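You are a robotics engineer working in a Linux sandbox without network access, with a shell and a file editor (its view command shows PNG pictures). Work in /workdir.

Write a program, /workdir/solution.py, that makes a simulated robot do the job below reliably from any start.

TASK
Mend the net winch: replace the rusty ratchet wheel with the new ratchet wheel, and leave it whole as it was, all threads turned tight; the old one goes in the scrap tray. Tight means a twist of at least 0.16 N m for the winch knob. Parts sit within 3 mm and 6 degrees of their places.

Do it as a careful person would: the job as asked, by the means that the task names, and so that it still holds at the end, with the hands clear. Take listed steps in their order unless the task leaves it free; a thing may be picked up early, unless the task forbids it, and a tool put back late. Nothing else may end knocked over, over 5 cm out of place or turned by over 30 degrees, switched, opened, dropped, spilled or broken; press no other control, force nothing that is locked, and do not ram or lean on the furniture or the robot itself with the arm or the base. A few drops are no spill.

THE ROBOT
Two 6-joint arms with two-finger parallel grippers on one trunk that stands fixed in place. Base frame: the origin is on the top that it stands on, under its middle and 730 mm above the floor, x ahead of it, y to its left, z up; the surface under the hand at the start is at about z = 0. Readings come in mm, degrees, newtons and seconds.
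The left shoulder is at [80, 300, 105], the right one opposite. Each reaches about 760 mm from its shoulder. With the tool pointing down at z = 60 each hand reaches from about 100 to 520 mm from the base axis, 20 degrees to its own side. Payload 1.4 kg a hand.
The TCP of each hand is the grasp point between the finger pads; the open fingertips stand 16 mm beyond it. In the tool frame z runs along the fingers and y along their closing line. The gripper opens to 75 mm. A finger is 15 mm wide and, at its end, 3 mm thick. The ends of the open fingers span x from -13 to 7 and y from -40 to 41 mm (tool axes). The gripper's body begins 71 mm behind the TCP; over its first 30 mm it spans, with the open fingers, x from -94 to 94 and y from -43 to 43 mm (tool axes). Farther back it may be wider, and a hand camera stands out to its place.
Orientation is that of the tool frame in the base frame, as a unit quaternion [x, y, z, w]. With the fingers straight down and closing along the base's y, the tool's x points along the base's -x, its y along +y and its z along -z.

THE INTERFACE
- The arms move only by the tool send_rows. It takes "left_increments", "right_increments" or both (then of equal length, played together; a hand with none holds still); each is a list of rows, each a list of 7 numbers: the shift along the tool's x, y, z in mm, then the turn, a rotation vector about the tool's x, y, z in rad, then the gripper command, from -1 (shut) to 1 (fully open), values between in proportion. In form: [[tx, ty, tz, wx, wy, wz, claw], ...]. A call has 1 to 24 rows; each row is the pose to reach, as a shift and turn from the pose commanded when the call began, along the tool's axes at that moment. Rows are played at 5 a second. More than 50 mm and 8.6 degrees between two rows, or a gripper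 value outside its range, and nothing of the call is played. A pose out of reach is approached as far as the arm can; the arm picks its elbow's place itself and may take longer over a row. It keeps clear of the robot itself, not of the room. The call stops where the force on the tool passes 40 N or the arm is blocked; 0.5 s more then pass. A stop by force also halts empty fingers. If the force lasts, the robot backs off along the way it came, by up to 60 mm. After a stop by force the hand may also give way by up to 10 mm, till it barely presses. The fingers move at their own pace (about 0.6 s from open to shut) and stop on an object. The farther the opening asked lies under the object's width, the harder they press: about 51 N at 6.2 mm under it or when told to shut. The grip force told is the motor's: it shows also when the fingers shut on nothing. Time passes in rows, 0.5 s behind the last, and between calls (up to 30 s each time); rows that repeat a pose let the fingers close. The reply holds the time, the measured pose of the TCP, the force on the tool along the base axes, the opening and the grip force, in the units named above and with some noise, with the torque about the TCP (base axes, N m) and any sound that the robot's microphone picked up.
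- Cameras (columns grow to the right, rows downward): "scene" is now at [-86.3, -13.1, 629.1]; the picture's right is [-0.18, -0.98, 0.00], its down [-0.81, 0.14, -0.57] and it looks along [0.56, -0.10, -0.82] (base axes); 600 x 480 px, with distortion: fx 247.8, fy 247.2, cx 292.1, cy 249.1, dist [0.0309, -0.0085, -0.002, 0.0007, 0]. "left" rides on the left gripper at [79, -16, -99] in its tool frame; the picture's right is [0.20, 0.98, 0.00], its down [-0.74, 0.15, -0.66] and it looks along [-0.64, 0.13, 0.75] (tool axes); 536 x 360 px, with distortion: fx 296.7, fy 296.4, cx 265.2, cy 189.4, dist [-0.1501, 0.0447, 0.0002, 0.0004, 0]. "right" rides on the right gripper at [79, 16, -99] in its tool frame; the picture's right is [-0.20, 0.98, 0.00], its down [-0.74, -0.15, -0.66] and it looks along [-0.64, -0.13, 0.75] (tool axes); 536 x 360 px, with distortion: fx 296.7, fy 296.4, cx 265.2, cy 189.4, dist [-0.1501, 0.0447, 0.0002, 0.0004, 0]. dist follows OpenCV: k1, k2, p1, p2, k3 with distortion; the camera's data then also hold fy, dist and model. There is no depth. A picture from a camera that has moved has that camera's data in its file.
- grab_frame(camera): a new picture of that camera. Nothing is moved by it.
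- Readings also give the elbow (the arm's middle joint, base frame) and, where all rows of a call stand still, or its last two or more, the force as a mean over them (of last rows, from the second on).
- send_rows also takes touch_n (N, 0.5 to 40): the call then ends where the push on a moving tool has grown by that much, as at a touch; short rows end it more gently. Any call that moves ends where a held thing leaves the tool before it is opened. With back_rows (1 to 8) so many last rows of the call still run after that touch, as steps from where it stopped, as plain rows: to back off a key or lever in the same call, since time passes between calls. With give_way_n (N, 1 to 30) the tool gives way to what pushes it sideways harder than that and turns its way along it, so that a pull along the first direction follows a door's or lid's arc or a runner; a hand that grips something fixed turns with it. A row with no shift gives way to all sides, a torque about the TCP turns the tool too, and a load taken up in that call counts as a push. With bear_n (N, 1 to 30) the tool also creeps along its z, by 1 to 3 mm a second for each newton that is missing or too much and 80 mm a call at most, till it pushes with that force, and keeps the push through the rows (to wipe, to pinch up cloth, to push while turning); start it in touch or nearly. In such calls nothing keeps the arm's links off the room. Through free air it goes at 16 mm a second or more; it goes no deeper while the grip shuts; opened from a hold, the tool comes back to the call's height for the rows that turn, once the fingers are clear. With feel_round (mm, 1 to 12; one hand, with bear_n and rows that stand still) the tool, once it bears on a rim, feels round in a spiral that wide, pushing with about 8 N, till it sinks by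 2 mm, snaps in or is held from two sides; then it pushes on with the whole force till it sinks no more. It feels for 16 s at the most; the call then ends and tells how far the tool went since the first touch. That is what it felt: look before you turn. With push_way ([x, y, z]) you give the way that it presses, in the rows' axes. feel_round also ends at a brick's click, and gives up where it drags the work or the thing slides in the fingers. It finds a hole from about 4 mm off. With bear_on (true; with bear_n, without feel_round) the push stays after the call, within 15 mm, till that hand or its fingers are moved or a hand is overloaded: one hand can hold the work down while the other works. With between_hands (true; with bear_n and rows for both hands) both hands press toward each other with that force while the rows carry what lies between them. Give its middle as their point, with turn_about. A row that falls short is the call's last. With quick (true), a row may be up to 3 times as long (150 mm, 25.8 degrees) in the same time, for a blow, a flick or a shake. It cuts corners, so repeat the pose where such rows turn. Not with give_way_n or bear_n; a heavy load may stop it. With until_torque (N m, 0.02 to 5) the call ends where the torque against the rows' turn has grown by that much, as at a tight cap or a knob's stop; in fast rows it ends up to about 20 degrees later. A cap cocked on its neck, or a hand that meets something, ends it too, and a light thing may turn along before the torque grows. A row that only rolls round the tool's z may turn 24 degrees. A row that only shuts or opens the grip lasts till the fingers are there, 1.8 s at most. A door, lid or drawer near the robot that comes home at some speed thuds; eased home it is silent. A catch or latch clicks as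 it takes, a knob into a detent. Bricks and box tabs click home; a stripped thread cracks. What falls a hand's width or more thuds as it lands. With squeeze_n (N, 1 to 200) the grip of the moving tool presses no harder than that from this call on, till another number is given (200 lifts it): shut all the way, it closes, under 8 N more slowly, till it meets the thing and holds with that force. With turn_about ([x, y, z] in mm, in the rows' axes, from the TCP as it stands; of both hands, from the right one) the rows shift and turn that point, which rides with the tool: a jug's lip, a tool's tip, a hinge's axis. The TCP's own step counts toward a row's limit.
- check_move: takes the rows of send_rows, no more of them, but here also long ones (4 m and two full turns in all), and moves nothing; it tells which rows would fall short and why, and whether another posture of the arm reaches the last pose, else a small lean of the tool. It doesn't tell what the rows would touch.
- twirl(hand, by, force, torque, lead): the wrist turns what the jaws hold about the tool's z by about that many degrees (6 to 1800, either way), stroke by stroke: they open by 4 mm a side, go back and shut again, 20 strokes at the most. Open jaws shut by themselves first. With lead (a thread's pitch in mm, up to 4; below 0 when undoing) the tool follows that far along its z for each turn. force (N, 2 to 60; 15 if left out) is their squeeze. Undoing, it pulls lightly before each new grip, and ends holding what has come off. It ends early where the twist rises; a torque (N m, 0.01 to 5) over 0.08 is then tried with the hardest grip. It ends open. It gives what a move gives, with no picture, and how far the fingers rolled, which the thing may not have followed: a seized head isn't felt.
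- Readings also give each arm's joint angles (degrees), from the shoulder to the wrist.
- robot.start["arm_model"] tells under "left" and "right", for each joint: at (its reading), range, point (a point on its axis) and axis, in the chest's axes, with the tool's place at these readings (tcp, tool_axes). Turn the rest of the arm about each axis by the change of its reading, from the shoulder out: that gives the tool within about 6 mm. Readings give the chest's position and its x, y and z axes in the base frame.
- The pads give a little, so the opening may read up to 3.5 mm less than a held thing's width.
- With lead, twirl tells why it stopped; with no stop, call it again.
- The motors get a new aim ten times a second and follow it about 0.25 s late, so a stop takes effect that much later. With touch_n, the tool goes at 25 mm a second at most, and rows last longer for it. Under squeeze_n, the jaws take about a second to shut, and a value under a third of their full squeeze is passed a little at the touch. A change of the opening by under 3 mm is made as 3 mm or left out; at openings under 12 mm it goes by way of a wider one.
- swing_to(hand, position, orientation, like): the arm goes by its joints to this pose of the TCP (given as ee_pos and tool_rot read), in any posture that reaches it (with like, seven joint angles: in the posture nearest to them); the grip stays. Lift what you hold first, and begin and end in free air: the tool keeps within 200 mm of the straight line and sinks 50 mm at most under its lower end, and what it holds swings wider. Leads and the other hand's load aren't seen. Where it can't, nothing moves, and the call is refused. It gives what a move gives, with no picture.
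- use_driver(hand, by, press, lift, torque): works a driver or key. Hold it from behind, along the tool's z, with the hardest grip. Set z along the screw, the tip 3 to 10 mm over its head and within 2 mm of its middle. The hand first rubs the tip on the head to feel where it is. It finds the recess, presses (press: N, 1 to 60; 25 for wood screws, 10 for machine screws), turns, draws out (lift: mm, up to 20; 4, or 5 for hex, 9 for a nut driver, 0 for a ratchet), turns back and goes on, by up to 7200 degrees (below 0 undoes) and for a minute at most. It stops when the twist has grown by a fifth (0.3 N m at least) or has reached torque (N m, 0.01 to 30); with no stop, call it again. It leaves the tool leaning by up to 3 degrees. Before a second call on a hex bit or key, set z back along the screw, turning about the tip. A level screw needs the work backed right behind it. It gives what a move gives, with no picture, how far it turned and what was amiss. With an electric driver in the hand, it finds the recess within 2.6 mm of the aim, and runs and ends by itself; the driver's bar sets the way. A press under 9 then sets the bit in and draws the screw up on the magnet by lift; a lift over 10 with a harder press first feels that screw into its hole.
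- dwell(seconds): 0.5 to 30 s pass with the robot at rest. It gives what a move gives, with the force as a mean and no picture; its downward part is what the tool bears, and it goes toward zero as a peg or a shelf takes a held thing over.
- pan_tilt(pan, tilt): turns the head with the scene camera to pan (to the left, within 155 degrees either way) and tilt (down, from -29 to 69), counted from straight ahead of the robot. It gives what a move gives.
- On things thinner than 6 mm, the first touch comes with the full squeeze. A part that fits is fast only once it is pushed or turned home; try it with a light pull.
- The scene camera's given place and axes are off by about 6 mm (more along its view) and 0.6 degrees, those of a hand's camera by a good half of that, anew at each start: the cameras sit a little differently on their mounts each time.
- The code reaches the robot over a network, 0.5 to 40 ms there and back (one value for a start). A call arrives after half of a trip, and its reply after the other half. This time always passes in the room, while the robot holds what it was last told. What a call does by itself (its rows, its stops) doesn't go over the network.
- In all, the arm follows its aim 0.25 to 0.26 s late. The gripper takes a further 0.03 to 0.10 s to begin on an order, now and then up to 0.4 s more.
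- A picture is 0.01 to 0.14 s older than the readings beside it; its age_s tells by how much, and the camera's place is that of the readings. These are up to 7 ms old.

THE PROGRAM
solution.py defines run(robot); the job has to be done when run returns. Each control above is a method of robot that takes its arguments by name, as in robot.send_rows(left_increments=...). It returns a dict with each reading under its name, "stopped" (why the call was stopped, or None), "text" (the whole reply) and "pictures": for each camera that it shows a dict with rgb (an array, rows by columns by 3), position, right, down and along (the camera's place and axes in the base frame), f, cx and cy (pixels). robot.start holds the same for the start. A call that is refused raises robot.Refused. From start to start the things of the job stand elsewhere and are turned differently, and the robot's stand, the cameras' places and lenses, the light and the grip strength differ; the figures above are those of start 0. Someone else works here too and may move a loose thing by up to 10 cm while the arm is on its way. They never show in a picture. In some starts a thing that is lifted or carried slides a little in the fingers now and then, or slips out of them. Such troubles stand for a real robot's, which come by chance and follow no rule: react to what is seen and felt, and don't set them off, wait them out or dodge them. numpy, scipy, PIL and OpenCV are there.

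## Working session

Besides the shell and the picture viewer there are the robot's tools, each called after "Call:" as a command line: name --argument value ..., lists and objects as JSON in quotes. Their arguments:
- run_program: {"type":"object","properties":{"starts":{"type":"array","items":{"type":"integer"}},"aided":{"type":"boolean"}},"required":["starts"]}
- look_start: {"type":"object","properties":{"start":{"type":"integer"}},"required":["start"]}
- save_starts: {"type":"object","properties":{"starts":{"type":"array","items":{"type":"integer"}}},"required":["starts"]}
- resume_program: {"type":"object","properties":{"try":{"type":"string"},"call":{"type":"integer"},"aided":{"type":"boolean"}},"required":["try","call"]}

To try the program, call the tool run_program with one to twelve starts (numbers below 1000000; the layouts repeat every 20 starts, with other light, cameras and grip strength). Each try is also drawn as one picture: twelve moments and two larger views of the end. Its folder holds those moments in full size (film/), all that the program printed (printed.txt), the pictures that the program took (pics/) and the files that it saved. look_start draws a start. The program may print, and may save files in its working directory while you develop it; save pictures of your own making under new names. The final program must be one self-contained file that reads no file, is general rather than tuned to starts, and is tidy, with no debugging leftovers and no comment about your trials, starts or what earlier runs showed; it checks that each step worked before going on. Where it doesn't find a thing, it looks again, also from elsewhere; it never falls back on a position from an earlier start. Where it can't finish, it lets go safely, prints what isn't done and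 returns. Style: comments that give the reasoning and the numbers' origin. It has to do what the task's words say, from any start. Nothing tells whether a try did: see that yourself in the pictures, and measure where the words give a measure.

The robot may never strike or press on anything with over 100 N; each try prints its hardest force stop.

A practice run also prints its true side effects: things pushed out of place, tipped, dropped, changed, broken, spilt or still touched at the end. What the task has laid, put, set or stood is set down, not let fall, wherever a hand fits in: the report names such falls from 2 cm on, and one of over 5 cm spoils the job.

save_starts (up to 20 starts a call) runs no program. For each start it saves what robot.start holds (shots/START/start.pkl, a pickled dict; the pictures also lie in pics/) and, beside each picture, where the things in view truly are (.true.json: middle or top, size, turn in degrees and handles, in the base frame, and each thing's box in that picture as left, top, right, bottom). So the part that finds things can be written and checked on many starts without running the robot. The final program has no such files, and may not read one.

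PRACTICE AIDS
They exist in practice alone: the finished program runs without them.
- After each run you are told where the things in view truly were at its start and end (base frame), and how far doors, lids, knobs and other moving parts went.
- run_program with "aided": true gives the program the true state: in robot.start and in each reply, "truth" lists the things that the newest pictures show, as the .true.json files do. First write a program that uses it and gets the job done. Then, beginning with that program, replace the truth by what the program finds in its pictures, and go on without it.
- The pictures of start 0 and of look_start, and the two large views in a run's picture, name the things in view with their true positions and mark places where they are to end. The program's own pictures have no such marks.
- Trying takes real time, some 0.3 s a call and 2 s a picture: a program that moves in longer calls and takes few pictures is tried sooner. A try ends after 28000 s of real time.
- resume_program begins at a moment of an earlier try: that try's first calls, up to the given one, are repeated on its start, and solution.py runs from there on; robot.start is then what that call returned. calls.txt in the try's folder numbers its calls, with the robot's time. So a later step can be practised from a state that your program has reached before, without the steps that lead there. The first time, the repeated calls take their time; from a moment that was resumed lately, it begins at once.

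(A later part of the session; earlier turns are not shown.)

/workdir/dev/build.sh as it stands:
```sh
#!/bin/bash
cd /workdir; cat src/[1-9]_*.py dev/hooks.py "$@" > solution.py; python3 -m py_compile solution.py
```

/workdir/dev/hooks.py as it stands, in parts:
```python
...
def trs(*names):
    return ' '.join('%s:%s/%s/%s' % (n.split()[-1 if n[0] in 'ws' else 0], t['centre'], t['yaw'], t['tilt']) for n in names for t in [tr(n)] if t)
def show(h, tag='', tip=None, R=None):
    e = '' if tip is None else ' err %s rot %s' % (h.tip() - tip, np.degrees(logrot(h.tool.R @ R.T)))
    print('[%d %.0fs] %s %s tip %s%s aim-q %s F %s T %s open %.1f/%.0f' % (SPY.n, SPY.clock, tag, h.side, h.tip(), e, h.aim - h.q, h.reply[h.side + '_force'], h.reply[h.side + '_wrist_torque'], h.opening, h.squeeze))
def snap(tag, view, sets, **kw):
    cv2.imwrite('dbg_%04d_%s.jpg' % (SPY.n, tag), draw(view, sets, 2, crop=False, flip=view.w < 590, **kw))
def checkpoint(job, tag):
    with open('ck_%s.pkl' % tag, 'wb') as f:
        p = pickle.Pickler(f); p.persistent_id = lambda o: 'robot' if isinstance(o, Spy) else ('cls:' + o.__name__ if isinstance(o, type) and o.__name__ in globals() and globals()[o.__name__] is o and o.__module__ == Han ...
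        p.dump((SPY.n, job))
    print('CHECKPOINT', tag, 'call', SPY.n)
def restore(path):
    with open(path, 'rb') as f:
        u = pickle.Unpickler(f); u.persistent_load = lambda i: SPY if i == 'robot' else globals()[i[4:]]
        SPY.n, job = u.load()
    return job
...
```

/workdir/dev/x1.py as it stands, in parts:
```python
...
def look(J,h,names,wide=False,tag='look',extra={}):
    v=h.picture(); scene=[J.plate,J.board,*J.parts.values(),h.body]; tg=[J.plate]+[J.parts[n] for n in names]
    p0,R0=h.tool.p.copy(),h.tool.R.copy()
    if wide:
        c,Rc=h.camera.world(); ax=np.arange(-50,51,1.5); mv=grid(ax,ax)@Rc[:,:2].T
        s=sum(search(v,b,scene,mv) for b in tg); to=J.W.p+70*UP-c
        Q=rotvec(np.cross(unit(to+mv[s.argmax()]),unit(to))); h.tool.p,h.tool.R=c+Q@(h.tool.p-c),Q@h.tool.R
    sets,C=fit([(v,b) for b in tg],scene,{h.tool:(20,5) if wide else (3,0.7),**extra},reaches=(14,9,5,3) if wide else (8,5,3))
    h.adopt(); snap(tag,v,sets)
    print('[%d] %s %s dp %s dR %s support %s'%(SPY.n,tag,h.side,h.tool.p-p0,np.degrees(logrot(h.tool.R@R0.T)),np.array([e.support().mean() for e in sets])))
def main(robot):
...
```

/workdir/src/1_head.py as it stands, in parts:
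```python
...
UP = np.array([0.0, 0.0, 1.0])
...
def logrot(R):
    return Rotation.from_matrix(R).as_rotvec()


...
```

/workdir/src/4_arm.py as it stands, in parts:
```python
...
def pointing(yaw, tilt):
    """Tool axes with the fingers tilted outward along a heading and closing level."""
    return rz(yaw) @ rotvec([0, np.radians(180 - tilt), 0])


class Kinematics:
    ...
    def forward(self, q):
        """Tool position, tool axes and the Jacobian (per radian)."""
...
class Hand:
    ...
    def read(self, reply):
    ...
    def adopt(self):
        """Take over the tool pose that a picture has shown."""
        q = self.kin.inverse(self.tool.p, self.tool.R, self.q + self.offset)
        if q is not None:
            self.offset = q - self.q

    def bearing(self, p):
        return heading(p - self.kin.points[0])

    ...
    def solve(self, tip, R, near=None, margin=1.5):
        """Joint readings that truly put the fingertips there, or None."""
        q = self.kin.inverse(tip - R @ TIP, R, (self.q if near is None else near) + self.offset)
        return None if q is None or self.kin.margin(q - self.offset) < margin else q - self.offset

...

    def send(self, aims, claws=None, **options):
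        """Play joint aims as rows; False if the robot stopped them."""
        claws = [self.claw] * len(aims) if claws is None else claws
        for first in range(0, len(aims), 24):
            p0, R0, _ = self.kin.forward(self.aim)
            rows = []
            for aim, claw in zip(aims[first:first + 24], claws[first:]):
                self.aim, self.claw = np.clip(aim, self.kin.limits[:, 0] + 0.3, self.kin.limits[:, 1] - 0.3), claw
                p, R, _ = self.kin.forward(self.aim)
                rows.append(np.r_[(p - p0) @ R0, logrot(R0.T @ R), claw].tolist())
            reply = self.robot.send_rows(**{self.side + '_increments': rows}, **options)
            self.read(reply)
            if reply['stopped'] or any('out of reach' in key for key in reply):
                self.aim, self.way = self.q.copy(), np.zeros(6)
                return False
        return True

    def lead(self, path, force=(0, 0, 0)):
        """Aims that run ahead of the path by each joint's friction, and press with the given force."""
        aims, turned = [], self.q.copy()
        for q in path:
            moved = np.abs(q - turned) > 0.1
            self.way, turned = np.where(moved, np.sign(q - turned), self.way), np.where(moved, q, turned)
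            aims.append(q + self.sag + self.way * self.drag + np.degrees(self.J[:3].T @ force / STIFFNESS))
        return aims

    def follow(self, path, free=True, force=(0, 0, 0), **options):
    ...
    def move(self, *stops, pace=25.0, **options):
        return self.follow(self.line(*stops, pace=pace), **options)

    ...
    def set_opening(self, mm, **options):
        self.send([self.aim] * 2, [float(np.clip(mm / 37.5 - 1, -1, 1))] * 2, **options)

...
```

```bash
cd /workdir && cat runs/006_start0/printed.txt | head -120; cat runs/006_start0/calls.txt | head -50; ls runs/006_start0 runs/006_start0/*/; cat dev/drawing.py dev/shapefit.py dev/t5.py
```

```text
left cam [ 3.32  0.44 -0.56] 0.5033079337780918
right cam [-1.55  2.52  7.36] 0.5296715978464026
[1 4s]  right tip [ 228.85 -113.42  173.69] aim-q [ 0.43  0.61 -0.94  0.69 -0.26 -0.1 ] F [-1.6, -3.4, -3.6] T [0.04, -0.07, 0.01] open 75.0/0
[2] look right dp [-8.38 16.49  7.17] dR [ 4.56 -3.84 -0.77] support [0.73 0.73 0.79 0.55 0.65]
[3 7s] over right tip [288.25 -47.09 149.61] err [-1.75 -1.09 -0.39] rot [0.04 0.35 0.27] aim-q [-0.26  0.91 -1.18  0.67  0.88  0.89] F [-4.2, -3.8, -3.9] T [0.07, 0.0, 0.04] open 75.0/0
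[4] look right dp [-0.38 -4.19 -5.24] dR [-0.56  0.61  0.24] support [0.56 0.59 0.65 0.52 0.62]
[6 10s] down right tip [289.14 -46.08 119.29] err [-0.86 -0.08 -0.21] rot [ 0.2   0.03 -0.2 ] aim-q [-0.33  1.02  0.23 -0.6  -0.33 -0.54] F [-1.1, -0.3, 0.9] T [-0.08, 0.02, -0.07] open 52.0/0
[7] look right dp [ 1.48 -0.7  -0.5 ] dR [ 0.12 -0.12 -0.03] support [0.59 0.61 0.68 0.48 0.51]
[7 10s] settle True right tip [290.65 -46.75 118.79] err [ 0.65 -0.75 -0.71] rot [ 0.31 -0.1  -0.24] aim-q [-0.33  1.02  0.23 -0.6  -0.33 -0.54] F [-1.1, -0.3, 0.9] T [-0.08, 0.02, -0.07] open 52.0/0
CHECKPOINT knob call 7
[8 11s] grip right tip [291.1  -45.46 118.92] err [ 1.1   0.54 -0.58] rot [ 0.55 -0.18 -0.2 ] aim-q [-0.36  0.98  0.29 -0.38 -0.24 -0.56] F [-2.1, 0.3, 4.2] T [0.06, -0.15, -0.08] open 34.2/28
[9 12s] turn right tip [289.53 -44.43 119.19] err [-0.47  1.57 -0.31] rot [ 0.54 -0.08 -1.91] aim-q [ 0.26  0.99 -1.27 -0.53 -0.6  -2.37] F [-3.5, -3.5, -3.2] T [-0.16, -0.11, -0.39] open 34.2/28
[10 13s] turn right tip [290.63 -45.4  119.18] err [ 0.63  0.6  -0.32] rot [ 0.44  0.08 -2.93] aim-q [-0.21 -0.7   0.52 -0.9  -0.76 -3.14] F [0.6, 1.9, 1.5] T [0.18, -0.05, -0.37] open 34.2/27
[11 14s] turn right tip [290.52 -45.34 119.1 ] err [ 0.52  0.66 -0.4 ] rot [ 0.47  0.2  -2.69] aim-q [-0.16 -0.69  0.49 -0.83 -0.61 -2.87] F [2.7, 4.8, 4.0] T [0.08, -0.14, -0.41] open 34.2/27
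[12 16s] turn right tip [288.95 -44.99 118.92] err [-1.05  1.01 -0.58] rot [-0.    0.53 -0.56] aim-q [-0.37 -0.91  0.73 -1.01 -0.19 -0.97] F [3.1, 4.9, 3.9] T [-0.17, 0.14, -0.09] open 34.2/28
[13 18s] turn right tip [286.95 -45.21 119.26] err [-3.05  0.79 -0.24] rot [ 0.18  0.56 -0.77] aim-q [-0.51  1.08 -1.34  0.79 -0.09 -1.36] F [-4.9, -1.5, -2.9] T [-0.19, 0.09, -0.07] open 34.2/26
[15] look right dp [ 3.51  0.91 -0.01] dR [ 0.2  -0.35 -1.42] support [0.49 0.61 0.7  0.49 0.52]
knob:[290.0, -46.0, 122.0]/-21.0/0 crank:[285.0, -82.0, 117.0]/-97.0/0 [290.12 -46.01 116.72]
[16 23s] back right tip [290.99 -46.36 121.19] err [ 0.99 -0.36  0.97] rot [-0.  -0.2  0.2] aim-q [ 0.49  0.96 -0.95  0.75  0.63  1.09] F [-2.6, -5.3, -2.2] T [0.05, 0.06, 0.05] open 48.3/0
[17 25s] grip right tip [290.87 -43.92 120.65] err [0.87 2.08 0.43] rot [ 0.52 -0.11 -0.06] aim-q [ 0.42  0.88 -1.    1.12  0.95  0.67] F [-2.9, -3.4, -1.3] T [0.1, -0.06, 0.04] open 35.0/30
[18 28s] turn right tip [290.05 -48.25 120.57] err [ 0.05 -2.25  0.35] rot [-0.4  -0.13 -1.04] aim-q [-0.26  1.13 -1.24  0.66 -0.99 -1.12] F [-5.2, -3.7, 1.0] T [-0.09, -0.01, -0.12] open 35.0/30
[20] look right dp [ 0.14 -0.06  0.33] dR [ 0.09  0.08 -1.  ] support [0.47 0.78 0.71 0.48 0.52]
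knob:[290.0, -46.0, 123.0]/59.0/0 crank:[285.0, -82.0, 117.0]/-97.0/0 [290.18 -46.01 117.14]
[21 33s] back right tip [290.58 -45.4  120.55] err [ 0.58  0.6  -0.08] rot [ 0.23 -0.17 -0.12] aim-q [ 0.46  0.98 -1.22  1.06  0.67  0.82] F [-2.9, -3.8, -1.8] T [0.08, 0.02, 0.06] open 48.2/0
[22 34s] grip right tip [289.94 -43.56 120.87] err [-0.06  2.44  0.23] rot [ 0.36  0.1  -0.32] aim-q [ 0.33  0.66 -0.75  0.76  0.87  0.43] F [-1.2, -2.3, 0.0] T [0.05, 0.03, 0.05] open 34.6/30
[23 38s] turn right tip [290.49 -50.05 120.69] err [ 0.49 -4.05  0.06] rot [-1.26 -0.22 -0.95] aim-q [-0.35  0.77 -0.81  0.16 -1.63 -0.99] F [-5.1, -3.7, 0.2] T [-0.11, -0.09, -0.06] open 34.4/29
[25] look right dp [-0.68  0.18  0.01] dR [-0.1   0.02 -0.41] support [0.46 0.79 0.71 0.47 0.47]
knob:[290.0, -46.0, 123.0]/137.0/0 crank:[285.0, -82.0, 117.0]/-98.0/0 [290.25 -46.01 117.57]
[26 43s] back right tip [289.93 -46.19 121.44] err [-0.07 -0.19  0.37] rot [0.09 0.   0.15] aim-q [ 0.5   1.01 -1.13  0.95  0.77  1.06] F [-1.9, -4.2, -3.2] T [0.1, -0.04, 0.08] open 48.3/0
[27 44s] grip right tip [289.15 -43.01 121.64] err [-0.85  2.99  0.58] rot [ 0.28  0.17 -0.15] aim-q [ 0.18  0.58 -0.56  0.71  0.87  0.38] F [-2.0, -3.4, 0.1] T [-0.02, -0.04, 0.02] open 34.7/30
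[28 48s] turn right tip [289.81 -50.05 121.53] err [-0.19 -4.05  0.47] rot [-0.91 -0.08 -1.07] aim-q [-0.24  1.04 -1.06  0.33 -1.28 -1.05] F [-4.2, -3.8, -0.4] T [-0.13, -0.01, -0.13] open 34.7/30
[30] look right dp [ 0.34 -0.11 -0.15] dR [ 0.03 -0.13 -0.14] support [0.46 0.8  0.7  0.5  0.49]
knob:[290.0, -46.0, 123.0]/-142.0/0 crank:[285.0, -82.0, 117.0]/-98.0/0 [290.29 -46.01 117.78]
[31 53s] back right tip [289.27 -45.96 121.36] err [-0.73  0.04  0.08] rot [-0.04 -0.17 -0.03] aim-q [ 0.29  1.07 -1.26  0.99  0.52  0.79] F [-3.0, -4.7, -3.9] T [0.06, 0.01, 0.07] open 47.7/0
[32 54s] grip right tip [289.31 -43.34 121.58] err [-0.69  2.66  0.3 ] rot [ 0.33  0.12 -0.29] aim-q [ 0.25  0.68 -0.75  0.88  0.9   0.38] F [-3.1, -3.8, -1.0] T [-0.01, -0.02, 0.0] open 35.2/26
[33 58s] turn right tip [290.01 -50.98 121.38] err [ 0.01 -4.98  0.11] rot [-1.3  -0.21 -0.9 ] aim-q [-0.34  0.95 -1.01  0.18 -1.65 -0.89] F [-4.6, -3.7, -0.2] T [-0.07, -0.1, -0.05] open 35.2/26
[35] look right dp [-0.1   0.07 -0.34] dR [-0.04  0.14  0.05] support [0.46 0.78 0.73 0.5  0.51]
knob:[290.0, -46.0, 124.0]/-63.0/0 crank:[285.0, -82.0, 117.0]/-98.0/0 [290.3  -46.   118.04]
[36 63s] back right tip [289.46 -47.2  121.19] err [-0.54 -1.2  -0.34] rot [-0.22  0.07 -0.11] aim-q [ 0.39  0.96 -1.2   0.8   0.5   0.8 ] F [-3.5, -4.5, -4.0] T [0.08, 0.02, 0.04] open 48.2/0
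[37 64s] grip right tip [289.04 -43.41 121.3 ] err [-0.96  2.59 -0.23] rot [ 0.41  0.3  -0.34] aim-q [ 0.23  0.67 -0.84  0.95  0.98  0.27] F [-0.7, -1.2, 0.4] T [-0.01, -0.02, 0.01] open 34.2/30
[38 68s] turn right tip [290.24 -51.22 121.06] err [ 0.24 -5.22 -0.48] rot [-1.41 -0.33 -0.82] aim-q [-0.37  0.96 -1.14  0.21 -1.82 -0.83] F [-4.8, -1.7, -0.3] T [-0.16, -0.2, -0.04] open 34.2/30
[40] look right dp [-0.08  0.08  0.49] dR [ 0.01 -0.05 -0.02] support [0.46 0.79 0.7  0.5  0.49]
knob:[290.0, -46.0, 124.0]/17.0/0 crank:[285.0, -82.0, 117.0]/-98.0/0 [290.35 -46.   118.35]
[41 72s] back right tip [290.27 -46.49 123.17] err [ 0.27 -0.49  1.32] rot [-0.03  0.14  0.02] aim-q [ 0.53  0.82 -0.66  0.46  0.68  0.98] F [-2.3, -4.7, -2.7] T [0.07, -0.01, 0.08] open 48.2/0
CHECKPOINT knob2 call 41
real time 198 s, cpu 3 s, calls 41
1 3.9 s send_rows
2 3.9 s grab_frame
3 6.7 s send_rows
4 6.7 s grab_frame
5 7.9 s send_rows
6 9.5 s send_rows
7 9.5 s grab_frame
8 11.1 s send_rows
9 12.0 s send_rows
10 12.9 s send_rows
11 14.1 s send_rows
12 16.2 s send_rows
13 18.5 s send_rows
14 19.6 s send_rows
15 19.6 s grab_frame
16 23.3 s send_rows
17 24.6 s send_rows
18 28.1 s send_rows
19 29.2 s send_rows
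20 29.3 s grab_frame
21 32.9 s send_rows
22 34.4 s send_rows
23 38.1 s send_rows
24 39.3 s send_rows
25 39.3 s grab_frame
26 42.9 s send_rows
27 44.4 s send_rows
28 48.0 s send_rows
29 49.1 s send_rows
30 49.1 s grab_frame
31 52.8 s send_rows
32 54.1 s send_rows
33 57.8 s send_rows
34 58.9 s send_rows
35 58.9 s grab_frame
36 62.6 s send_rows
37 63.9 s send_rows
38 67.7 s send_rows
39 68.8 s send_rows
40 68.8 s grab_frame
41 72.4 s send_rows
runs/006_start0:
calls.txt
ck_knob.pkl
ck_knob2.pkl
dbg_0002_look.jpg
dbg_0004_look.jpg
dbg_0007_look.jpg
dbg_0015_look.jpg
dbg_0020_look.jpg
dbg_0025_look.jpg
dbg_0030_look.jpg
dbg_0035_look.jpg
dbg_0040_look.jpg
film
film.png
log.pkl
pics
printed.txt
solution.py

runs/006_start0/film/:
00_0s.png
01_7s.png
02_12s.png
03_19s.png
04_25s.png
05_33s.png
06_44s.png
07_53s.png
08_58s.png
09_64s.png
10_72s.png
11_72s.png

runs/006_start0/pics/:
000_left.json
000_left.png
000_right.json
000_right.png
000_scene.json
000_scene.png
002_right.json
002_right.png
005_right.json
005_right.png
008_right.json
008_right.png
018_right.json
018_right.png
024_right.json
024_right.png
031_right.json
031_right.png
037_right.json
037_right.png
044_right.json
044_right.png
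050_right.json
050_right.png
def draw(view, sets, scale=3, crop=True, flip=True):
    im = cv2.resize((255*(view.pic['rgb'][..., ::-1]/255.)**0.75).astype(np.uint8), None, fx=scale, fy=scale, interpolation=cv2.INTER_CUBIC)
    allp=[]
    for e in sets:
        if e.view is not view: continue
        uv = view.project(e.placed()[0]); sup = e.support() if hasattr(e,'score') else np.ones(len(uv)); allp.append(uv)
        for (u, v), s in zip(uv, sup):
            cv2.circle(im, (int(((u + .5) * scale - .5)*16), int(((v + .5) * scale - .5)*16)), 18, (0, 255, 0) if s > 0.25 else (255, 0, 255), -1, cv2.LINE_AA, 4)
    if crop and allp:
        uv=np.vstack(allp); c=(uv.min(0)+uv.max(0))/2; n=crop if crop>1 else 260
        x0=int(np.clip(c[0]-n/2,0,view.w-n)); y0=int(np.clip(c[1]-n/2,0,view.h-n))
        im=im[y0*scale:(y0+n)*scale,x0*scale:(x0+n)*scale]
    return np.ascontiguousarray(im[::-1, ::-1]) if flip else im
def tile(ims,cols,out):
    ims=list(ims)
    while len(ims)%cols: ims.append(np.zeros_like(ims[0]))
    cv2.imwrite(out,np.vstack([np.hstack(ims[i:i+cols]) for i in range(0,len(ims),cols)]))
from vis import *
def shapefit(D,keys,items,free,iters=8,reach=4,px=3.0,sig=3.0,verbose=True):
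    """items: list of (view, [(maker(D)->solids, pose, is_target)])"""
    poses=list(free); start=[(q.p.copy(),q.R.copy()) for q in poses]; n=6*len(poses); D0=dict(D)
    prior=np.concatenate([np.r_[np.ones(3)/free[q][0],np.ones(3)/np.radians(free[q][1])] for q in poses]+[np.ones(len(keys))/sig])
    for it in range(iters):
        width=max(0.8,reach/2*0.75**it)
        off=np.concatenate([np.r_[p-q.p,logrot(R@q.R.T)] for q,(p,R) in zip(poses,start)]+[[D0[k]-D[k] for k in keys]])
        H,g=np.diag(prior**2),prior**2*off; allsets=[]
        for view,spec in items:
            scene=[Body(mk(D),pose) for mk,pose,_ in spec]
            for body,(mk,pose,tg) in zip(scene,spec):
                if not tg: continue
                e=Edges(view,body,scene,px)
                if len(e.P)<3: continue
                e.measure(reach); allsets.append(e)
                r,X,M=e.offsets()
                w=e.score*np.exp(-0.5*(r/width)**2); w=w/(w.sum(1,keepdims=True)+0.25)*e.weight[:,None]/(2*width)**2
                J=np.zeros((len(X),n+len(keys)))
                for sign,chain in ((1,pose.chain()),(-1,view.pose.chain())):
                    for q in chain:
                        if q in free:
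                            axes,k=q.parent.world()[1] if q.parent else np.eye(3),6*poses.index(q)
                            J[:,k:k+6]+=sign*np.c_[M@axes,np.cross(X-q.world()[0],M)@axes]
                p,R=pose.world(); local=(view.pose.world()[0]-p)@R
                steps=[px*np.linalg.norm(local-s.centre)/view.f for s in body.solids]
                def allp(solids): return np.concatenate([x[0] for s,st in zip(solids,steps) if s.weight for x in s.edges(local,st)])
                P0=allp(body.solids)
                from scipy.spatial import cKDTree
                idx=cKDTree(P0).query(e.P)[1]
                for j,k in enumerate(keys):
                    class Rec(dict):
                        used=False
                        def __getitem__(s,x):
                            if x==k: s.used=True
                            return dict.__getitem__(s,x)
                    D1=Rec(D); D1[k]=D[k]+1e-4; sol=mk(D1)
                    if not D1.used: continue
                    P1=allp(sol)
                    if len(P1)!=len(P0): continue
                    dP=(P1-P0)[idx]
                    if np.abs(dP).max()>0.02: dP=P1[cKDTree(P1).query(e.P)[1]]-e.P; dP[np.abs(dP).max(1)>0.02]=0
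                    J[:,n+j]=((dP@R.T)*M).sum(1)/1e-4
                H+=J.T@(J*w.sum(1)[:,None]); g+=J.T@(w*r).sum(1)
        d=np.linalg.solve(H,g)*1.3
        for q,x in zip(poses,d[:n].reshape(-1,6)): q.p,q.R=q.p+x[:3],rotvec(x[3:])@q.R
        for k,x in zip(keys,d[n:]): D[k]+=x
    sd=np.sqrt(np.diag(np.linalg.inv(H)))[n:]
    if verbose:
        print('support',np.mean(np.concatenate([e.support() for e in allsets])))
        print(', '.join('%s=%.2f(%.2f)'%(k,D[k],s) for k,s in zip(keys,sd)))
    return allsets
def campose(pic): return Pose(pic['position'],Rot.from_matrix(np.array([pic['right'],pic['down'],pic['along']]).T).as_matrix())
import pickle,sys,time; sys.path.insert(0,'dev')
from models import *; from shapefit import *
np.set_printoptions(suppress=True,linewidth=200,precision=2)
D.update(pickle.load(open('dev/Df2.pkl','rb'))); D['wdir']=-1
g=[l for l in pickle.load(open('runs/004_start0/log.pkl','rb')) if l[0]=='grab']
vs=pickle.load(open('dev/views4.pkl','rb'))
W=Pose([290,-46,0],rz(-100)); B=Pose([337,-120,0],rz(-89))
off={'left':[3.7,.9,-1.1],'right':[-1.3,1.55,6.9]}
items=[];free={}
for i,(l,(p,R)) in enumerate(zip(g,vs)):
    if i in (9,22,11,12,24,25): continue
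    cam=Pose(p,R); m=mount(l[1]); m.p+=off[l[1]]; tool=Pose(-m.p@m.R,m.R.T,cam); free[cam]=(20,5)
    items.append((View(l[5]['pictures'][l[1]],cam),[(plate,W,True),(wheel,W,True),(drum,W,True),(crank,W,True),(knob,W,True),(lambda D:board(),B,False),(lambda D,s=l[1]:fingers(D,75,s)+palm(D),tool,False)]))
keys='ptop fil sx sr sz pw0 pw1 wr wroot w0 wph dr ds df0 df1 d1 cr c1 ca ca1 cl kr k0 k1 br hr0 hr1 hr2 hz1 hz2 p0x p0y p1x p1y p2x p2y p3x p3y'.split()
sets=shapefit(D,keys,items,free,iters=14,reach=4,px=4)
tile([draw(items[i][0],sets,2) for i in (1,3,5,6,10,14)],3,'pics/m2.png')
pickle.dump(D,open('dev/Dw.pkl','wb'))
```

View /workdir/start0/pics/000_scene.png

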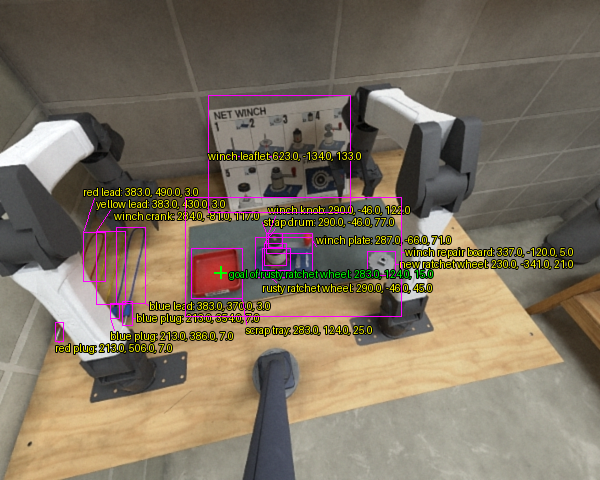

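View /workdir/pics/m.png

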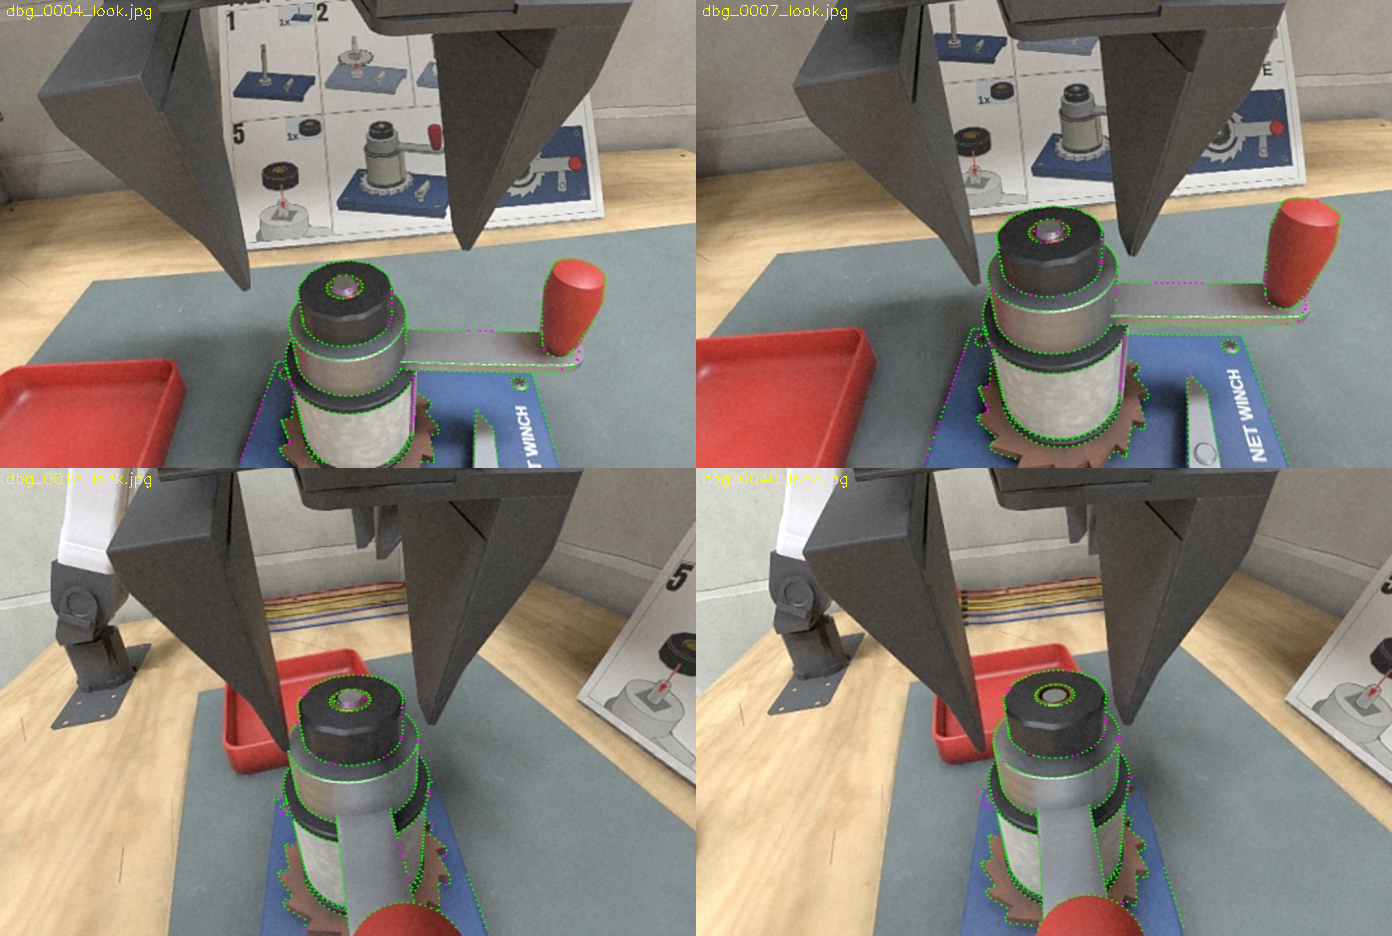

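```bash
cd /workdir && python3 -c "
import pickle
L=pickle.load(open('runs/006_start0/log.pkl','rb'))
for n,name,kw,r in L[10:22]:
    t=[(x['centre'],x['yaw']) for x in r.get('truth') or [] if x['name']=='winch knob']
    print(n,name,t)
print(L[12][3].keys())
print(L[14][3]['truth'])
s=pickle.load(open('shots/0/start.pkl','rb'))
print(s['arm_model']['right'])
"; ls runs/004_start0/pics runs/005_start0/pics | head -120
```

```text
11 send_rows [([290.0, -46.0, 122.0], -93.0)]
12 send_rows [([290.0, -46.0, 122.0], -61.0)]
13 send_rows [([290.0, -46.0, 122.0], -21.0)]
14 send_rows [([290.0, -46.0, 122.0], -21.0)]
15 grab_frame [([290.0, -46.0, 122.0], -21.0)]
16 send_rows [([290.0, -46.0, 122.0], -21.0)]
17 send_rows [([290.0, -46.0, 122.0], -21.0)]
18 send_rows [([290.0, -46.0, 123.0], 59.0)]
19 send_rows [([290.0, -46.0, 123.0], 59.0)]
20 grab_frame [([290.0, -46.0, 123.0], 59.0)]
21 send_rows [([290.0, -46.0, 123.0], 59.0)]
22 send_rows [([290.0, -46.0, 123.0], 59.0)]
dict_keys(['stopped', 'clock', 'left_ee_pos', 'left_tool_rot', 'left_force', 'left_wrist_torque', 'left_opening', 'left_grip_force', 'left_joint angles', 'left_elbow', 'right_ee_pos', 'right_tool_rot', 'right_force', 'right_wrist_torque', 'right_opening', 'right_grip_force', 'right_joint angles', 'right_elbow', "right joints allow a turn about the tool's z of", 'chest position', 'chest axes', 'head pan, tilt', 'truth'])
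[{'name': 'winch plate', 'centre': [287.0, -66.0, 71.0], 'size': [160.0, 100.0, 120.0], 'yaw': -100.0, 'tilt': 0, 'foot_top_z': [11.0, 131.0]}, {'name': 'new ratchet wheel', 'centre': [230.0, -341.0, 21.0], 'size': [78.0, 78.0, 21.0], 'yaw': -134.0, 'tilt': 0, 'foot_top_z': [11.0, 32.0]}, {'name': 'strap drum', 'centre': [290.0, -47.0, 77.0], 'size': [56.0, 56.0, 74.0], 'yaw': -97.0, 'tilt': 0, 'foot_top_z': [41.0, 114.0]}, {'name': 'winch crank', 'centre': [285.0, -82.0, 117.0], 'size': [116.0, 46.0, 44.0], 'yaw': -97.0, 'tilt': 0, 'foot_top_z': [94.0, 139.0]}, {'name': 'winch knob', 'centre': [290.0, -46.0, 122.0], 'size': [36.0, 36.0, 14.0], 'yaw': -21.0, 'tilt': 0, 'foot_top_z': [115.0, 129.0]}, {'name': 'rusty ratchet wheel', 'centre': [290.0, -47.0, 45.0], 'size': [78.0, 78.0, 21.0], 'yaw': -97.0, 'tilt': 0, 'foot_top_z': [35.0, 56.0]}, {'name': 'winch scrap', 'top': [283.0, 124.0, 15.0], 'size': [119.0, 119.0], 'yaw': -89.0}, {'name': 'blue lead', 'centre': [383.0, 370.0, 3.0], 'corners': [[246.0, 386.0, 7.0], [246.0, 354.0, 7.0], [508.0, 358.0, 2.0], [508.0, 382.0, 2.0]], 'top_z': 7.0}, {'name': 'winch repair board', 'centre': [337.0, -120.0, 5.0], 'size': [660.0, 300.0, 10.0], 'yaw': -89.0, 'tilt': 0, 'foot_top_z': [0.0, 11.0]}, {'name': 'yellow lead', 'centre': [383.0, 430.0, 3.0], 'corners': [[246.0, 446.0, 7.0], [246.0, 414.0, 7.0], [508.0, 418.0, 2.0], [508.0, 442.0, 2.0]], 'top_z': 7.0}, {'name': 'scrap tray', 'centre': [283.0, 124.0, 25.0], 'size': [125.0, 125.0, 28.0], 'yaw': -89.0, 'tilt': 0, 'foot_top_z': [11.0, 39.0]}, {'name': 'blue plug', 'centre': [213.0, 354.0, 7.0], 'size': [14.0, 14.0, 70.0], 'yaw': 90.0, 'tilt': 90, 'foot_top_z': [0.0, 14.0]}, {'name': 'blue plug', 'centre': [213.0, 386.0, 7.0], 'size': [14.0, 14.0, 70.0], 'yaw': 90.0, 'tilt': 90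, 'foot_top_z': [0.0, 14.0]}, {'name': 'red lead', 'centre': [383.0, 490.0, 3.0], 'corners': [[246.0, 506.0, 7.0], [246.0, 474.0, 7.0], [508.0, 478.0, 2.0], [508.0, 502.0, 2.0]], 'top_z': 7.0}, {'name': 'red plug', 'centre': [213.0, 506.0, 7.0], 'size': [14.0, 14.0, 70.0], 'yaw': 90.0, 'tilt': 90, 'foot_top_z': [0.0, 14.0]}, {'name': 'winch leaflet', 'centre': [623.0, -134.0, 133.0], 'size': [420.0, 193.0, 265.0], 'yaw': -89.0, 'tilt': 0, 'foot_top_z': [0.0, 265.0]}]
{'at': [0.56, 26.38, 0.0, 71.86, 83.05, 89.4, 0.76], 'range': [[-148.0, 173.0], [-88.0, 118.0], [0.0, 0.0], [2.0, 175.0], [-88.0, 88.0], [2.0, 178.0], [-118.0, 118.0]], 'point': [[60.0, -300.0, -40.9], [80.0, -299.8, 0.0], [80.0, -299.8, 0.0], [197.3, -298.6, 236.6], [448.3, -296.2, 260.8], [486.2, -295.8, 186.0], [445.9, -295.8, 151.6]], 'axis': [[0.0, 0.0, 1.0], [-0.0098, 1.0, 0.0], [0.0, 0.0, 0.0], [-0.0098, 1.0, 0.0], [-0.0098, 1.0, 0.0], [-0.9997, -0.0098, 0.0224], [-0.0225, 0.0102, -0.9997]], 'slides': [False, False, False, False, False, False, False], 'tcp': [398.9, -294.3, 21.6], 'tool_axes': [[-0.9997, 0.0035, 0.0226], [0.0037, 0.9999, 0.0101], [-0.0225, 0.0102, -0.9997]]}
runs/004_start0/pics:
000_left.json
000_left.png
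000_right.json
000_right.png
000_scene.json
000_scene.png
005_right.json
005_right.png
007_right.json
007_right.png
009_right.json
009_right.png
011_right.json
011_right.png
014_right.json
014_right.png
016_right.json
016_right.png
018_right.json
018_right.png
021_right.json
021_right.png
023_right.json
023_right.png
025_right.json
025_right.png
030_right.json
030_right.png
033_right.json
033_right.png
043_right.json
043_right.png
052_left.json
052_left.png
054_left.json
054_left.png
056_left.json
056_left.png
058_left.json
058_left.png
061_left.json
061_left.png
063_left.json
063_left.png
065_left.json
065_left.png
068_left.json
068_left.png
070_left.json
070_left.png
072_left.json
072_left.png
077_left.json
077_left.png
080_left.json
080_left.png
090_left.json
090_left.png

runs/005_start0/pics:
000_left.json
000_left.png
000_right.json
000_right.png
000_scene.json
000_scene.png
003_right.json
003_right.png
005_right.json
005_right.png
008_right.json
008_right.png
010_right.json
010_right.png
012_right.json
012_right.png
015_right.json
015_right.png
017_right.json
017_right.png
019_right.json
019_right.png
021_right.json
021_right.png
024_right.json
024_right.png
026_right.json
026_right.png
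031_left.json
031_left.png
033_left.json
033_left.png
036_left.json
036_left.png
041_left.json
041_left.png
042_right.json
042_right.png
044_left.json
044_left.png
045_right.json
045_right.png
048_left.json
048_left.png
049_right.json
049_right.png
050_scene.json
050_scene.png
```

```bash
cd /workdir && sed -n '1,/^def main/p' dev/x1.py | sed '$d' > dev/common.py && cat > dev/x2.py <<'EOF'
def main(robot):
    J=restore('/workdir/runs/006_start0/ck_knob2.pkl'); h=J.hands['right']; W=J.W; y=h.bearing(W.p)
    ALL=['rusty','drum','crank','knob']; tilt=16; A=65; z=119.5; K=J.parts['knob'].pose
    tip=W.p+(z+K.p[2]-116)*UP
    h.move(*[(tip,pointing(y+t,tilt)) for t in np.linspace(-40,-A,6)[1:]]); show(h,'back',tip,pointing(y-A,tilt))
    for k in range(14):
        t0=time.time()
        h.set_opening(0,squeeze_n=30); show(h,'grip')
        ts=np.linspace(0,1,17)[1:]
        path=[]; q=h.q
        for t in ts:
            q=h.solve(tip+t*0.55*UP,pointing(y-A+2*A*t,tilt),q); path.append(q)
        h.follow(path,free=False); show(h,'turn',tip,pointing(y+A,tilt)); print(trs('winch knob','winch crank'))
        z0=h.tip()[2]; top=tip+0.55*UP
        h.follow([h.solve(top+d*UP,pointing(y+A,tilt)) for d in (5,10,10)],free=False); show(h,'pull'); print(trs('winch knob'),'rise',h.tip()[2]-z0)
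        if h.tip()[2]-z0>5: break
        h.follow([h.solve(top+d*UP,pointing(y+A,tilt)) for d in (0,)],free=False)
        h.set_opening(50)
        K.p[2]+=0.54
        if k%3==2:
            look(J,h,ALL,extra={K:((.1,.1,3),.1),J.parts['crank'].pose:(.1,(.1,.1,10))}); print(K.p)
        tip=W.p+(z+K.p[2]-116)*UP
        path=[]; q=h.q
        for t in np.linspace(0,1,9)[1:]:
            q=h.solve(tip,pointing(y+A-2*A*t,tilt),q); path.append(q)
        h.follow(path+path[-1:],quick=True); show(h,'back',tip,pointing(y-A,tilt)); print(trs('winch knob'),'real',time.time()-t0)
    look(J,h,['rusty','drum','crank'])
    checkpoint(J,'off')
EOF
dev/build.sh dev/common.py dev/x2.py
```

```text
(no output)
```

Call:
resume_program --try "006_start0" --call 41 --aided true

```text
start 0: the program ran to its end; ended at 75 s after 3 calls; force stops 0; side effects: winch nut is still touched; picture: runs/007_start0/film.png
truly, at the start (base frame, mm): winch plate middle [287.0, -66.0, 71.0], turned -100.0 degrees; new ratchet wheel middle [230.0, -341.0, 21.0], turned -134.0 degrees; strap drum middle [290.0, -46.0, 77.0], turned -100.0 degrees; winch crank middle [284.0, -81.0, 117.0], turned -100.0 degrees; winch knob middle [290.0, -46.0, 122.0], turned -100.0 degrees; rusty ratchet wheel middle [290.0, -46.0, 45.0], turned -100.0 degrees; winch scrap top [283.0, 124.0, 15.0], turned -89.0 degrees; blue lead middle [383.0, 370.0, 3.0]; yellow lead middle [383.0, 430.0, 3.0]; blue plug middle [213.0, 354.0, 7.0], turned 90.0 degrees; winch repair board middle [337.0, -120.0, 5.0], turned -89.0 degrees; blue plug middle [213.0, 386.0, 7.0], turned 90.0 degrees; red lead middle [383.0, 490.0, 3.0]; scrap tray middle [283.0, 124.0, 25.0], turned -89.0 degrees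; winch leaflet middle [623.0, -134.0, 133.0], turned -89.0 degrees; red plug middle [213.0, 506.0, 7.0], turned 90.0 degrees
truly, at the end (base frame, mm): winch plate middle [287.0, -66.0, 71.0], turned -100.0 degrees; new ratchet wheel middle [230.0, -341.0, 21.0], turned -134.0 degrees; strap drum middle [290.0, -47.0, 77.0], turned -97.0 degrees; winch crank middle [285.0, -82.0, 117.0], turned -98.0 degrees; winch knob middle [290.0, -46.0, 124.0], turned 17.0 degrees; rusty ratchet wheel middle [290.0, -47.0, 45.0], turned -97.0 degrees; winch scrap top [283.0, 124.0, 15.0], turned -89.0 degrees; blue lead middle [383.0, 370.0, 3.0]; winch repair board middle [337.0, -120.0, 5.0], turned -89.0 degrees; yellow lead middle [383.0, 430.0, 3.0]; scrap tray middle [283.0, 124.0, 25.0], turned -89.0 degrees; blue plug middle [213.0, 354.0, 7.0], turned 90.0 degrees; blue plug middle [213.0, 386.0, 7.0], turned 90.0 degrees; red lead middle [383.0, 490.0, 3.0]; red plug middle [213.0, 506.0, 7.0], turned 90.0 degrees; winch leaflet middle [623.0, -134.0, 133.0], turned -89.0 degrees
[42 74s] back right tip [287.88 -45.82 121.41] err [-2.12  0.18 -0.44] rot [0.07 0.15 0.04] aim-q [ 0.26  1.13 -1.25  0.93  0.76  0.72] F [-2.9, -4.6, -2.2] T [0.11, 0.03, 0.06] open 48.2/0
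[43 76s] grip right tip [289.95 -41.52 121.33] aim-q [ 0.21  0.65 -0.69  1.33  1.02  0.27] F [-1.5, -2.8, -0.1] T [0.0, 0.04, 0.03] open 35.2/30
Traceback (most recent call last):
  File "solution.py", line 598, in run
    main(SPY)
    ~~~~^^^^^
  File "solution.py", line 637, in main
    h.follow(path,free=False); show(h,'turn',tip,pointing(y+A,tilt)); print(trs('winch knob','winch crank'))
    ~~~~~~~~^^^^^^^^^^^^^^^^^
  File "solution.py", line 506, in follow
    done = self.send(aims + aims[-1:], **options)
  File "solution.py", line 487, in send
    reply = self.robot.send_rows(**{self.side + '_increments': rows}, **options)
  File "solution.py", line 564, in call
    r = getattr(s._r, name)(**kw); s.n += 1
Refused: row 1 steps farther than a row can; nothing moved
real time 6 s, cpu 1 s, calls 43
```

```bash
cd /workdir && python3 - <<'EOF'
s=open('src/4_arm.py').read()
old=s[s.index("    def send(self"):s.index("    def lead(self")]
new='''    def send(self, aims, claws=None, **options):
        """Play joint aims as rows; False if the robot stopped them."""
        limit = 2.9 if options.get('quick') else 0.97
        steps, last = [], self.aim
        for aim, claw in zip(aims, [self.claw] * len(aims) if claws is None else claws):
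            aim = np.clip(aim, self.kin.limits[:, 0] + 0.3, self.kin.limits[:, 1] - 0.3)
            (p0, R0, _), (p1, R1, _) = self.kin.forward(last), self.kin.forward(aim)
            size = max(np.linalg.norm(p1 - p0) / 50, np.degrees(np.linalg.norm(logrot(R0.T @ R1))) / 8.6)
            steps += [(q, claw) for q in np.linspace(last, aim, int(size / limit) + 2)[1:]]
            last = aim
        for first in range(0, len(steps), 24):
            p0, R0, _ = self.kin.forward(self.aim)
            rows = []
            for self.aim, self.claw in steps[first:first + 24]:
                p, R, _ = self.kin.forward(self.aim)
                rows.append(np.r_[(p - p0) @ R0, logrot(R0.T @ R), self.claw].tolist())
            reply = self.robot.send_rows(**{self.side + '_increments': rows}, **options)
            self.read(reply)
            if reply['stopped'] or any('out of reach' in key for key in reply):
                self.aim, self.way = self.q.copy(), np.zeros(6)
                return False
        return True

'''
open('src/4_arm.py','w').write(s.replace(old,new))
s=open('dev/common.py').read()
s=s.replace("    h.adopt(); snap(tag,v,sets)\n","    h.adopt(); snap(tag,v,sets); SPY.log.append((SPY.n,'look',dict(side=h.side,q=h.q,aim=h.aim,way=h.way,opening=h.opening,tool=(h.tool.p,h.tool.R),cam=(h.camera.p,h.camera.R),pic=v.pic),{}))\n")
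open('dev/common.py','w').write(s)
EOF
dev/build.sh dev/common.py dev/x2.py
```

```text
(no output)
```

Call:
resume_program --try "006_start0" --call 41 --aided true

```text
start 0: the program ran to its end; ended at 220 s after 81 calls; force stops 0; side effects: winch nut is still touched; picture: runs/008_start0/film.png
truly, at the start (base frame, mm): winch plate middle [287.0, -66.0, 71.0], turned -100.0 degrees; new ratchet wheel middle [230.0, -341.0, 21.0], turned -134.0 degrees; strap drum middle [290.0, -46.0, 77.0], turned -100.0 degrees; winch crank middle [284.0, -81.0, 117.0], turned -100.0 degrees; winch knob middle [290.0, -46.0, 122.0], turned -100.0 degrees; rusty ratchet wheel middle [290.0, -46.0, 45.0], turned -100.0 degrees; winch scrap top [283.0, 124.0, 15.0], turned -89.0 degrees; blue lead middle [383.0, 370.0, 3.0]; yellow lead middle [383.0, 430.0, 3.0]; blue plug middle [213.0, 354.0, 7.0], turned 90.0 degrees; winch repair board middle [337.0, -120.0, 5.0], turned -89.0 degrees; blue plug middle [213.0, 386.0, 7.0], turned 90.0 degrees; red lead middle [383.0, 490.0, 3.0]; scrap tray middle [283.0, 124.0, 25.0], turned -89.0 degrees; winch leaflet middle [623.0, -134.0, 133.0], turned -89.0 degrees; red plug middle [213.0, 506.0, 7.0], turned 90.0 degrees
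truly, at the end (base frame, mm): winch plate middle [287.0, -66.0, 71.0], turned -100.0 degrees; new ratchet wheel middle [230.0, -341.0, 21.0], turned -134.0 degrees; strap drum middle [290.0, -46.0, 77.0], turned -97.0 degrees; winch crank middle [285.0, -82.0, 117.0], turned -98.0 degrees; winch knob middle [289.0, -45.0, 141.0], turned -93.0 degrees; rusty ratchet wheel middle [290.0, -46.0, 45.0], turned -97.0 degrees; winch scrap top [283.0, 124.0, 15.0], turned -89.0 degrees; blue lead middle [383.0, 370.0, 3.0]; winch repair board middle [337.0, -120.0, 5.0], turned -89.0 degrees; yellow lead middle [383.0, 430.0, 3.0]; blue plug middle [213.0, 354.0, 7.0], turned 90.0 degrees; scrap tray middle [283.0, 124.0, 25.0], turned -89.0 degrees; blue plug middle [213.0, 386.0, 7.0], turned 90.0 degrees; red lead middle [383.0, 490.0, 3.0]; yellow plug middle [213.0, 414.0, 7.0], turned 90.0 degrees; yellow plug middle [213.0, 446.0, 7.0], turned 90.0 degrees
196s] turn right tip [291.65 -48.18 126.87] err [ 1.65 -2.18 -0.04] rot [-0.75 -0.44 -0.57] aim-q [-0.31  0.86 -0.9   0.6  -1.28 -0.73] F [-6.0, -3.1, 0.5] T [-0.1, -0.21, -0.07] open 34.4/27
knob:[290.0, -46.0, 130.0]/6.0/0 crank:[285.0, -82.0, 117.0]/-98.0/0
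[108 197s] pull right tip [291.5  -48.47 127.82] aim-q [-0.25  0.19 -2.09  1.38 -1.14  0.06] F [-6.6, -2.5, -5.1] T [0.19, -0.38, -0.08] open 34.2/28
knob:[290.0, -46.0, 130.0]/7.0/0 rise 0.9520062602271082
[111 202s] back right tip [290.13 -46.3  127.31] err [ 0.13 -0.3  -0.14] rot [-0.13  0.22 -0.01] aim-q [ 0.54  0.74 -0.67  0.38  0.78  0.93] F [-2.0, -5.2, -2.9] T [0.07, 0.01, 0.07] open 50.2/0
knob:[290.0, -46.0, 130.0]/6.0/0 real 37.10210156440735
[112 204s] grip right tip [291.44 -41.81 127.27] aim-q [ 0.26  0.63 -0.57  1.13  0.81  0.38] F [-3.1, -3.6, 0.6] T [0.31, -0.11, 0.04] open 34.7/28
[113 208s] turn right tip [291.47 -48.17 127.48] err [ 1.47 -2.17  0.04] rot [-0.7  -0.56 -0.75] aim-q [-0.34  0.92 -1.1   0.8  -1.35 -0.96] F [-4.5, -3.4, 0.2] T [-0.12, -0.04, -0.09] open 34.7/28
knob:[290.0, -46.0, 131.0]/135.0/0 crank:[285.0, -82.0, 117.0]/-98.0/0
[114 209s] pull right tip [291.11 -48.47 128.31] aim-q [-0.32  0.18 -2.22  1.51 -1.24 -0.38] F [-5.1, -3.4, -5.7] T [0.0, -0.23, -0.04] open 34.7/28
knob:[290.0, -46.0, 131.0]/136.0/0 rise 0.8241528000145024
[117] look right dp [ 0.01 -0.07  0.03] dR [-0.02 -0.04 -0.  ] support [0.46 0.46 0.66 0.52 0.54]
[290.58 -45.87 124.45]
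[118 214s] back right tip [290.34 -46.05 128.87] err [ 0.34 -0.05  0.92] rot [-0.17 -0.28 -0.03] aim-q [ 0.36  0.83 -0.68  0.45  0.4   0.76] F [-3.5, -5.5, -4.0] T [0.05, 0.03, 0.05] open 49.8/0
knob:[290.0, -46.0, 131.0]/136.0/0 real 36.429309606552124
[119 215s] grip right tip [291.43 -42.17 128.34] aim-q [ 0.31  0.77 -0.76  1.23  0.78  0.21] F [-3.1, -3.8, -0.4] T [0.36, -0.08, 0.03] open 35.0/29
[120 219s] turn right tip [291.2  -47.81 128.82] err [ 1.2  -1.81  0.87] rot [-0.5  -0.21 -0.75] aim-q [-0.23  0.77 -0.73  0.46 -1.01 -0.89] F [-4.9, -3.3, -0.6] T [-0.03, -0.09, -0.03] open 35.0/29
knob:[290.0, -46.0, 131.0]/-94.0/0 crank:[285.0, -82.0, 117.0]/-98.0/0
[121 220s] pull right tip [290.59 -46.69 138.24] aim-q [-0.26  0.75 -0.84  0.56 -0.65 -0.35] F [-5.2, -2.8, -3.3] T [-0.06, -0.09, -0.02] open 35.0/29
knob:[289.0, -45.0, 141.0]/-93.0/0 rise 9.417999396959402
[122] look right dp [ 0.13 -0.15  0.44] dR [ 0.09 -0.   -0.07] support [0.46 0.49 0.64 0.48]
CHECKPOINT off call 122
real time 460 s, cpu 2 s, calls 122
```

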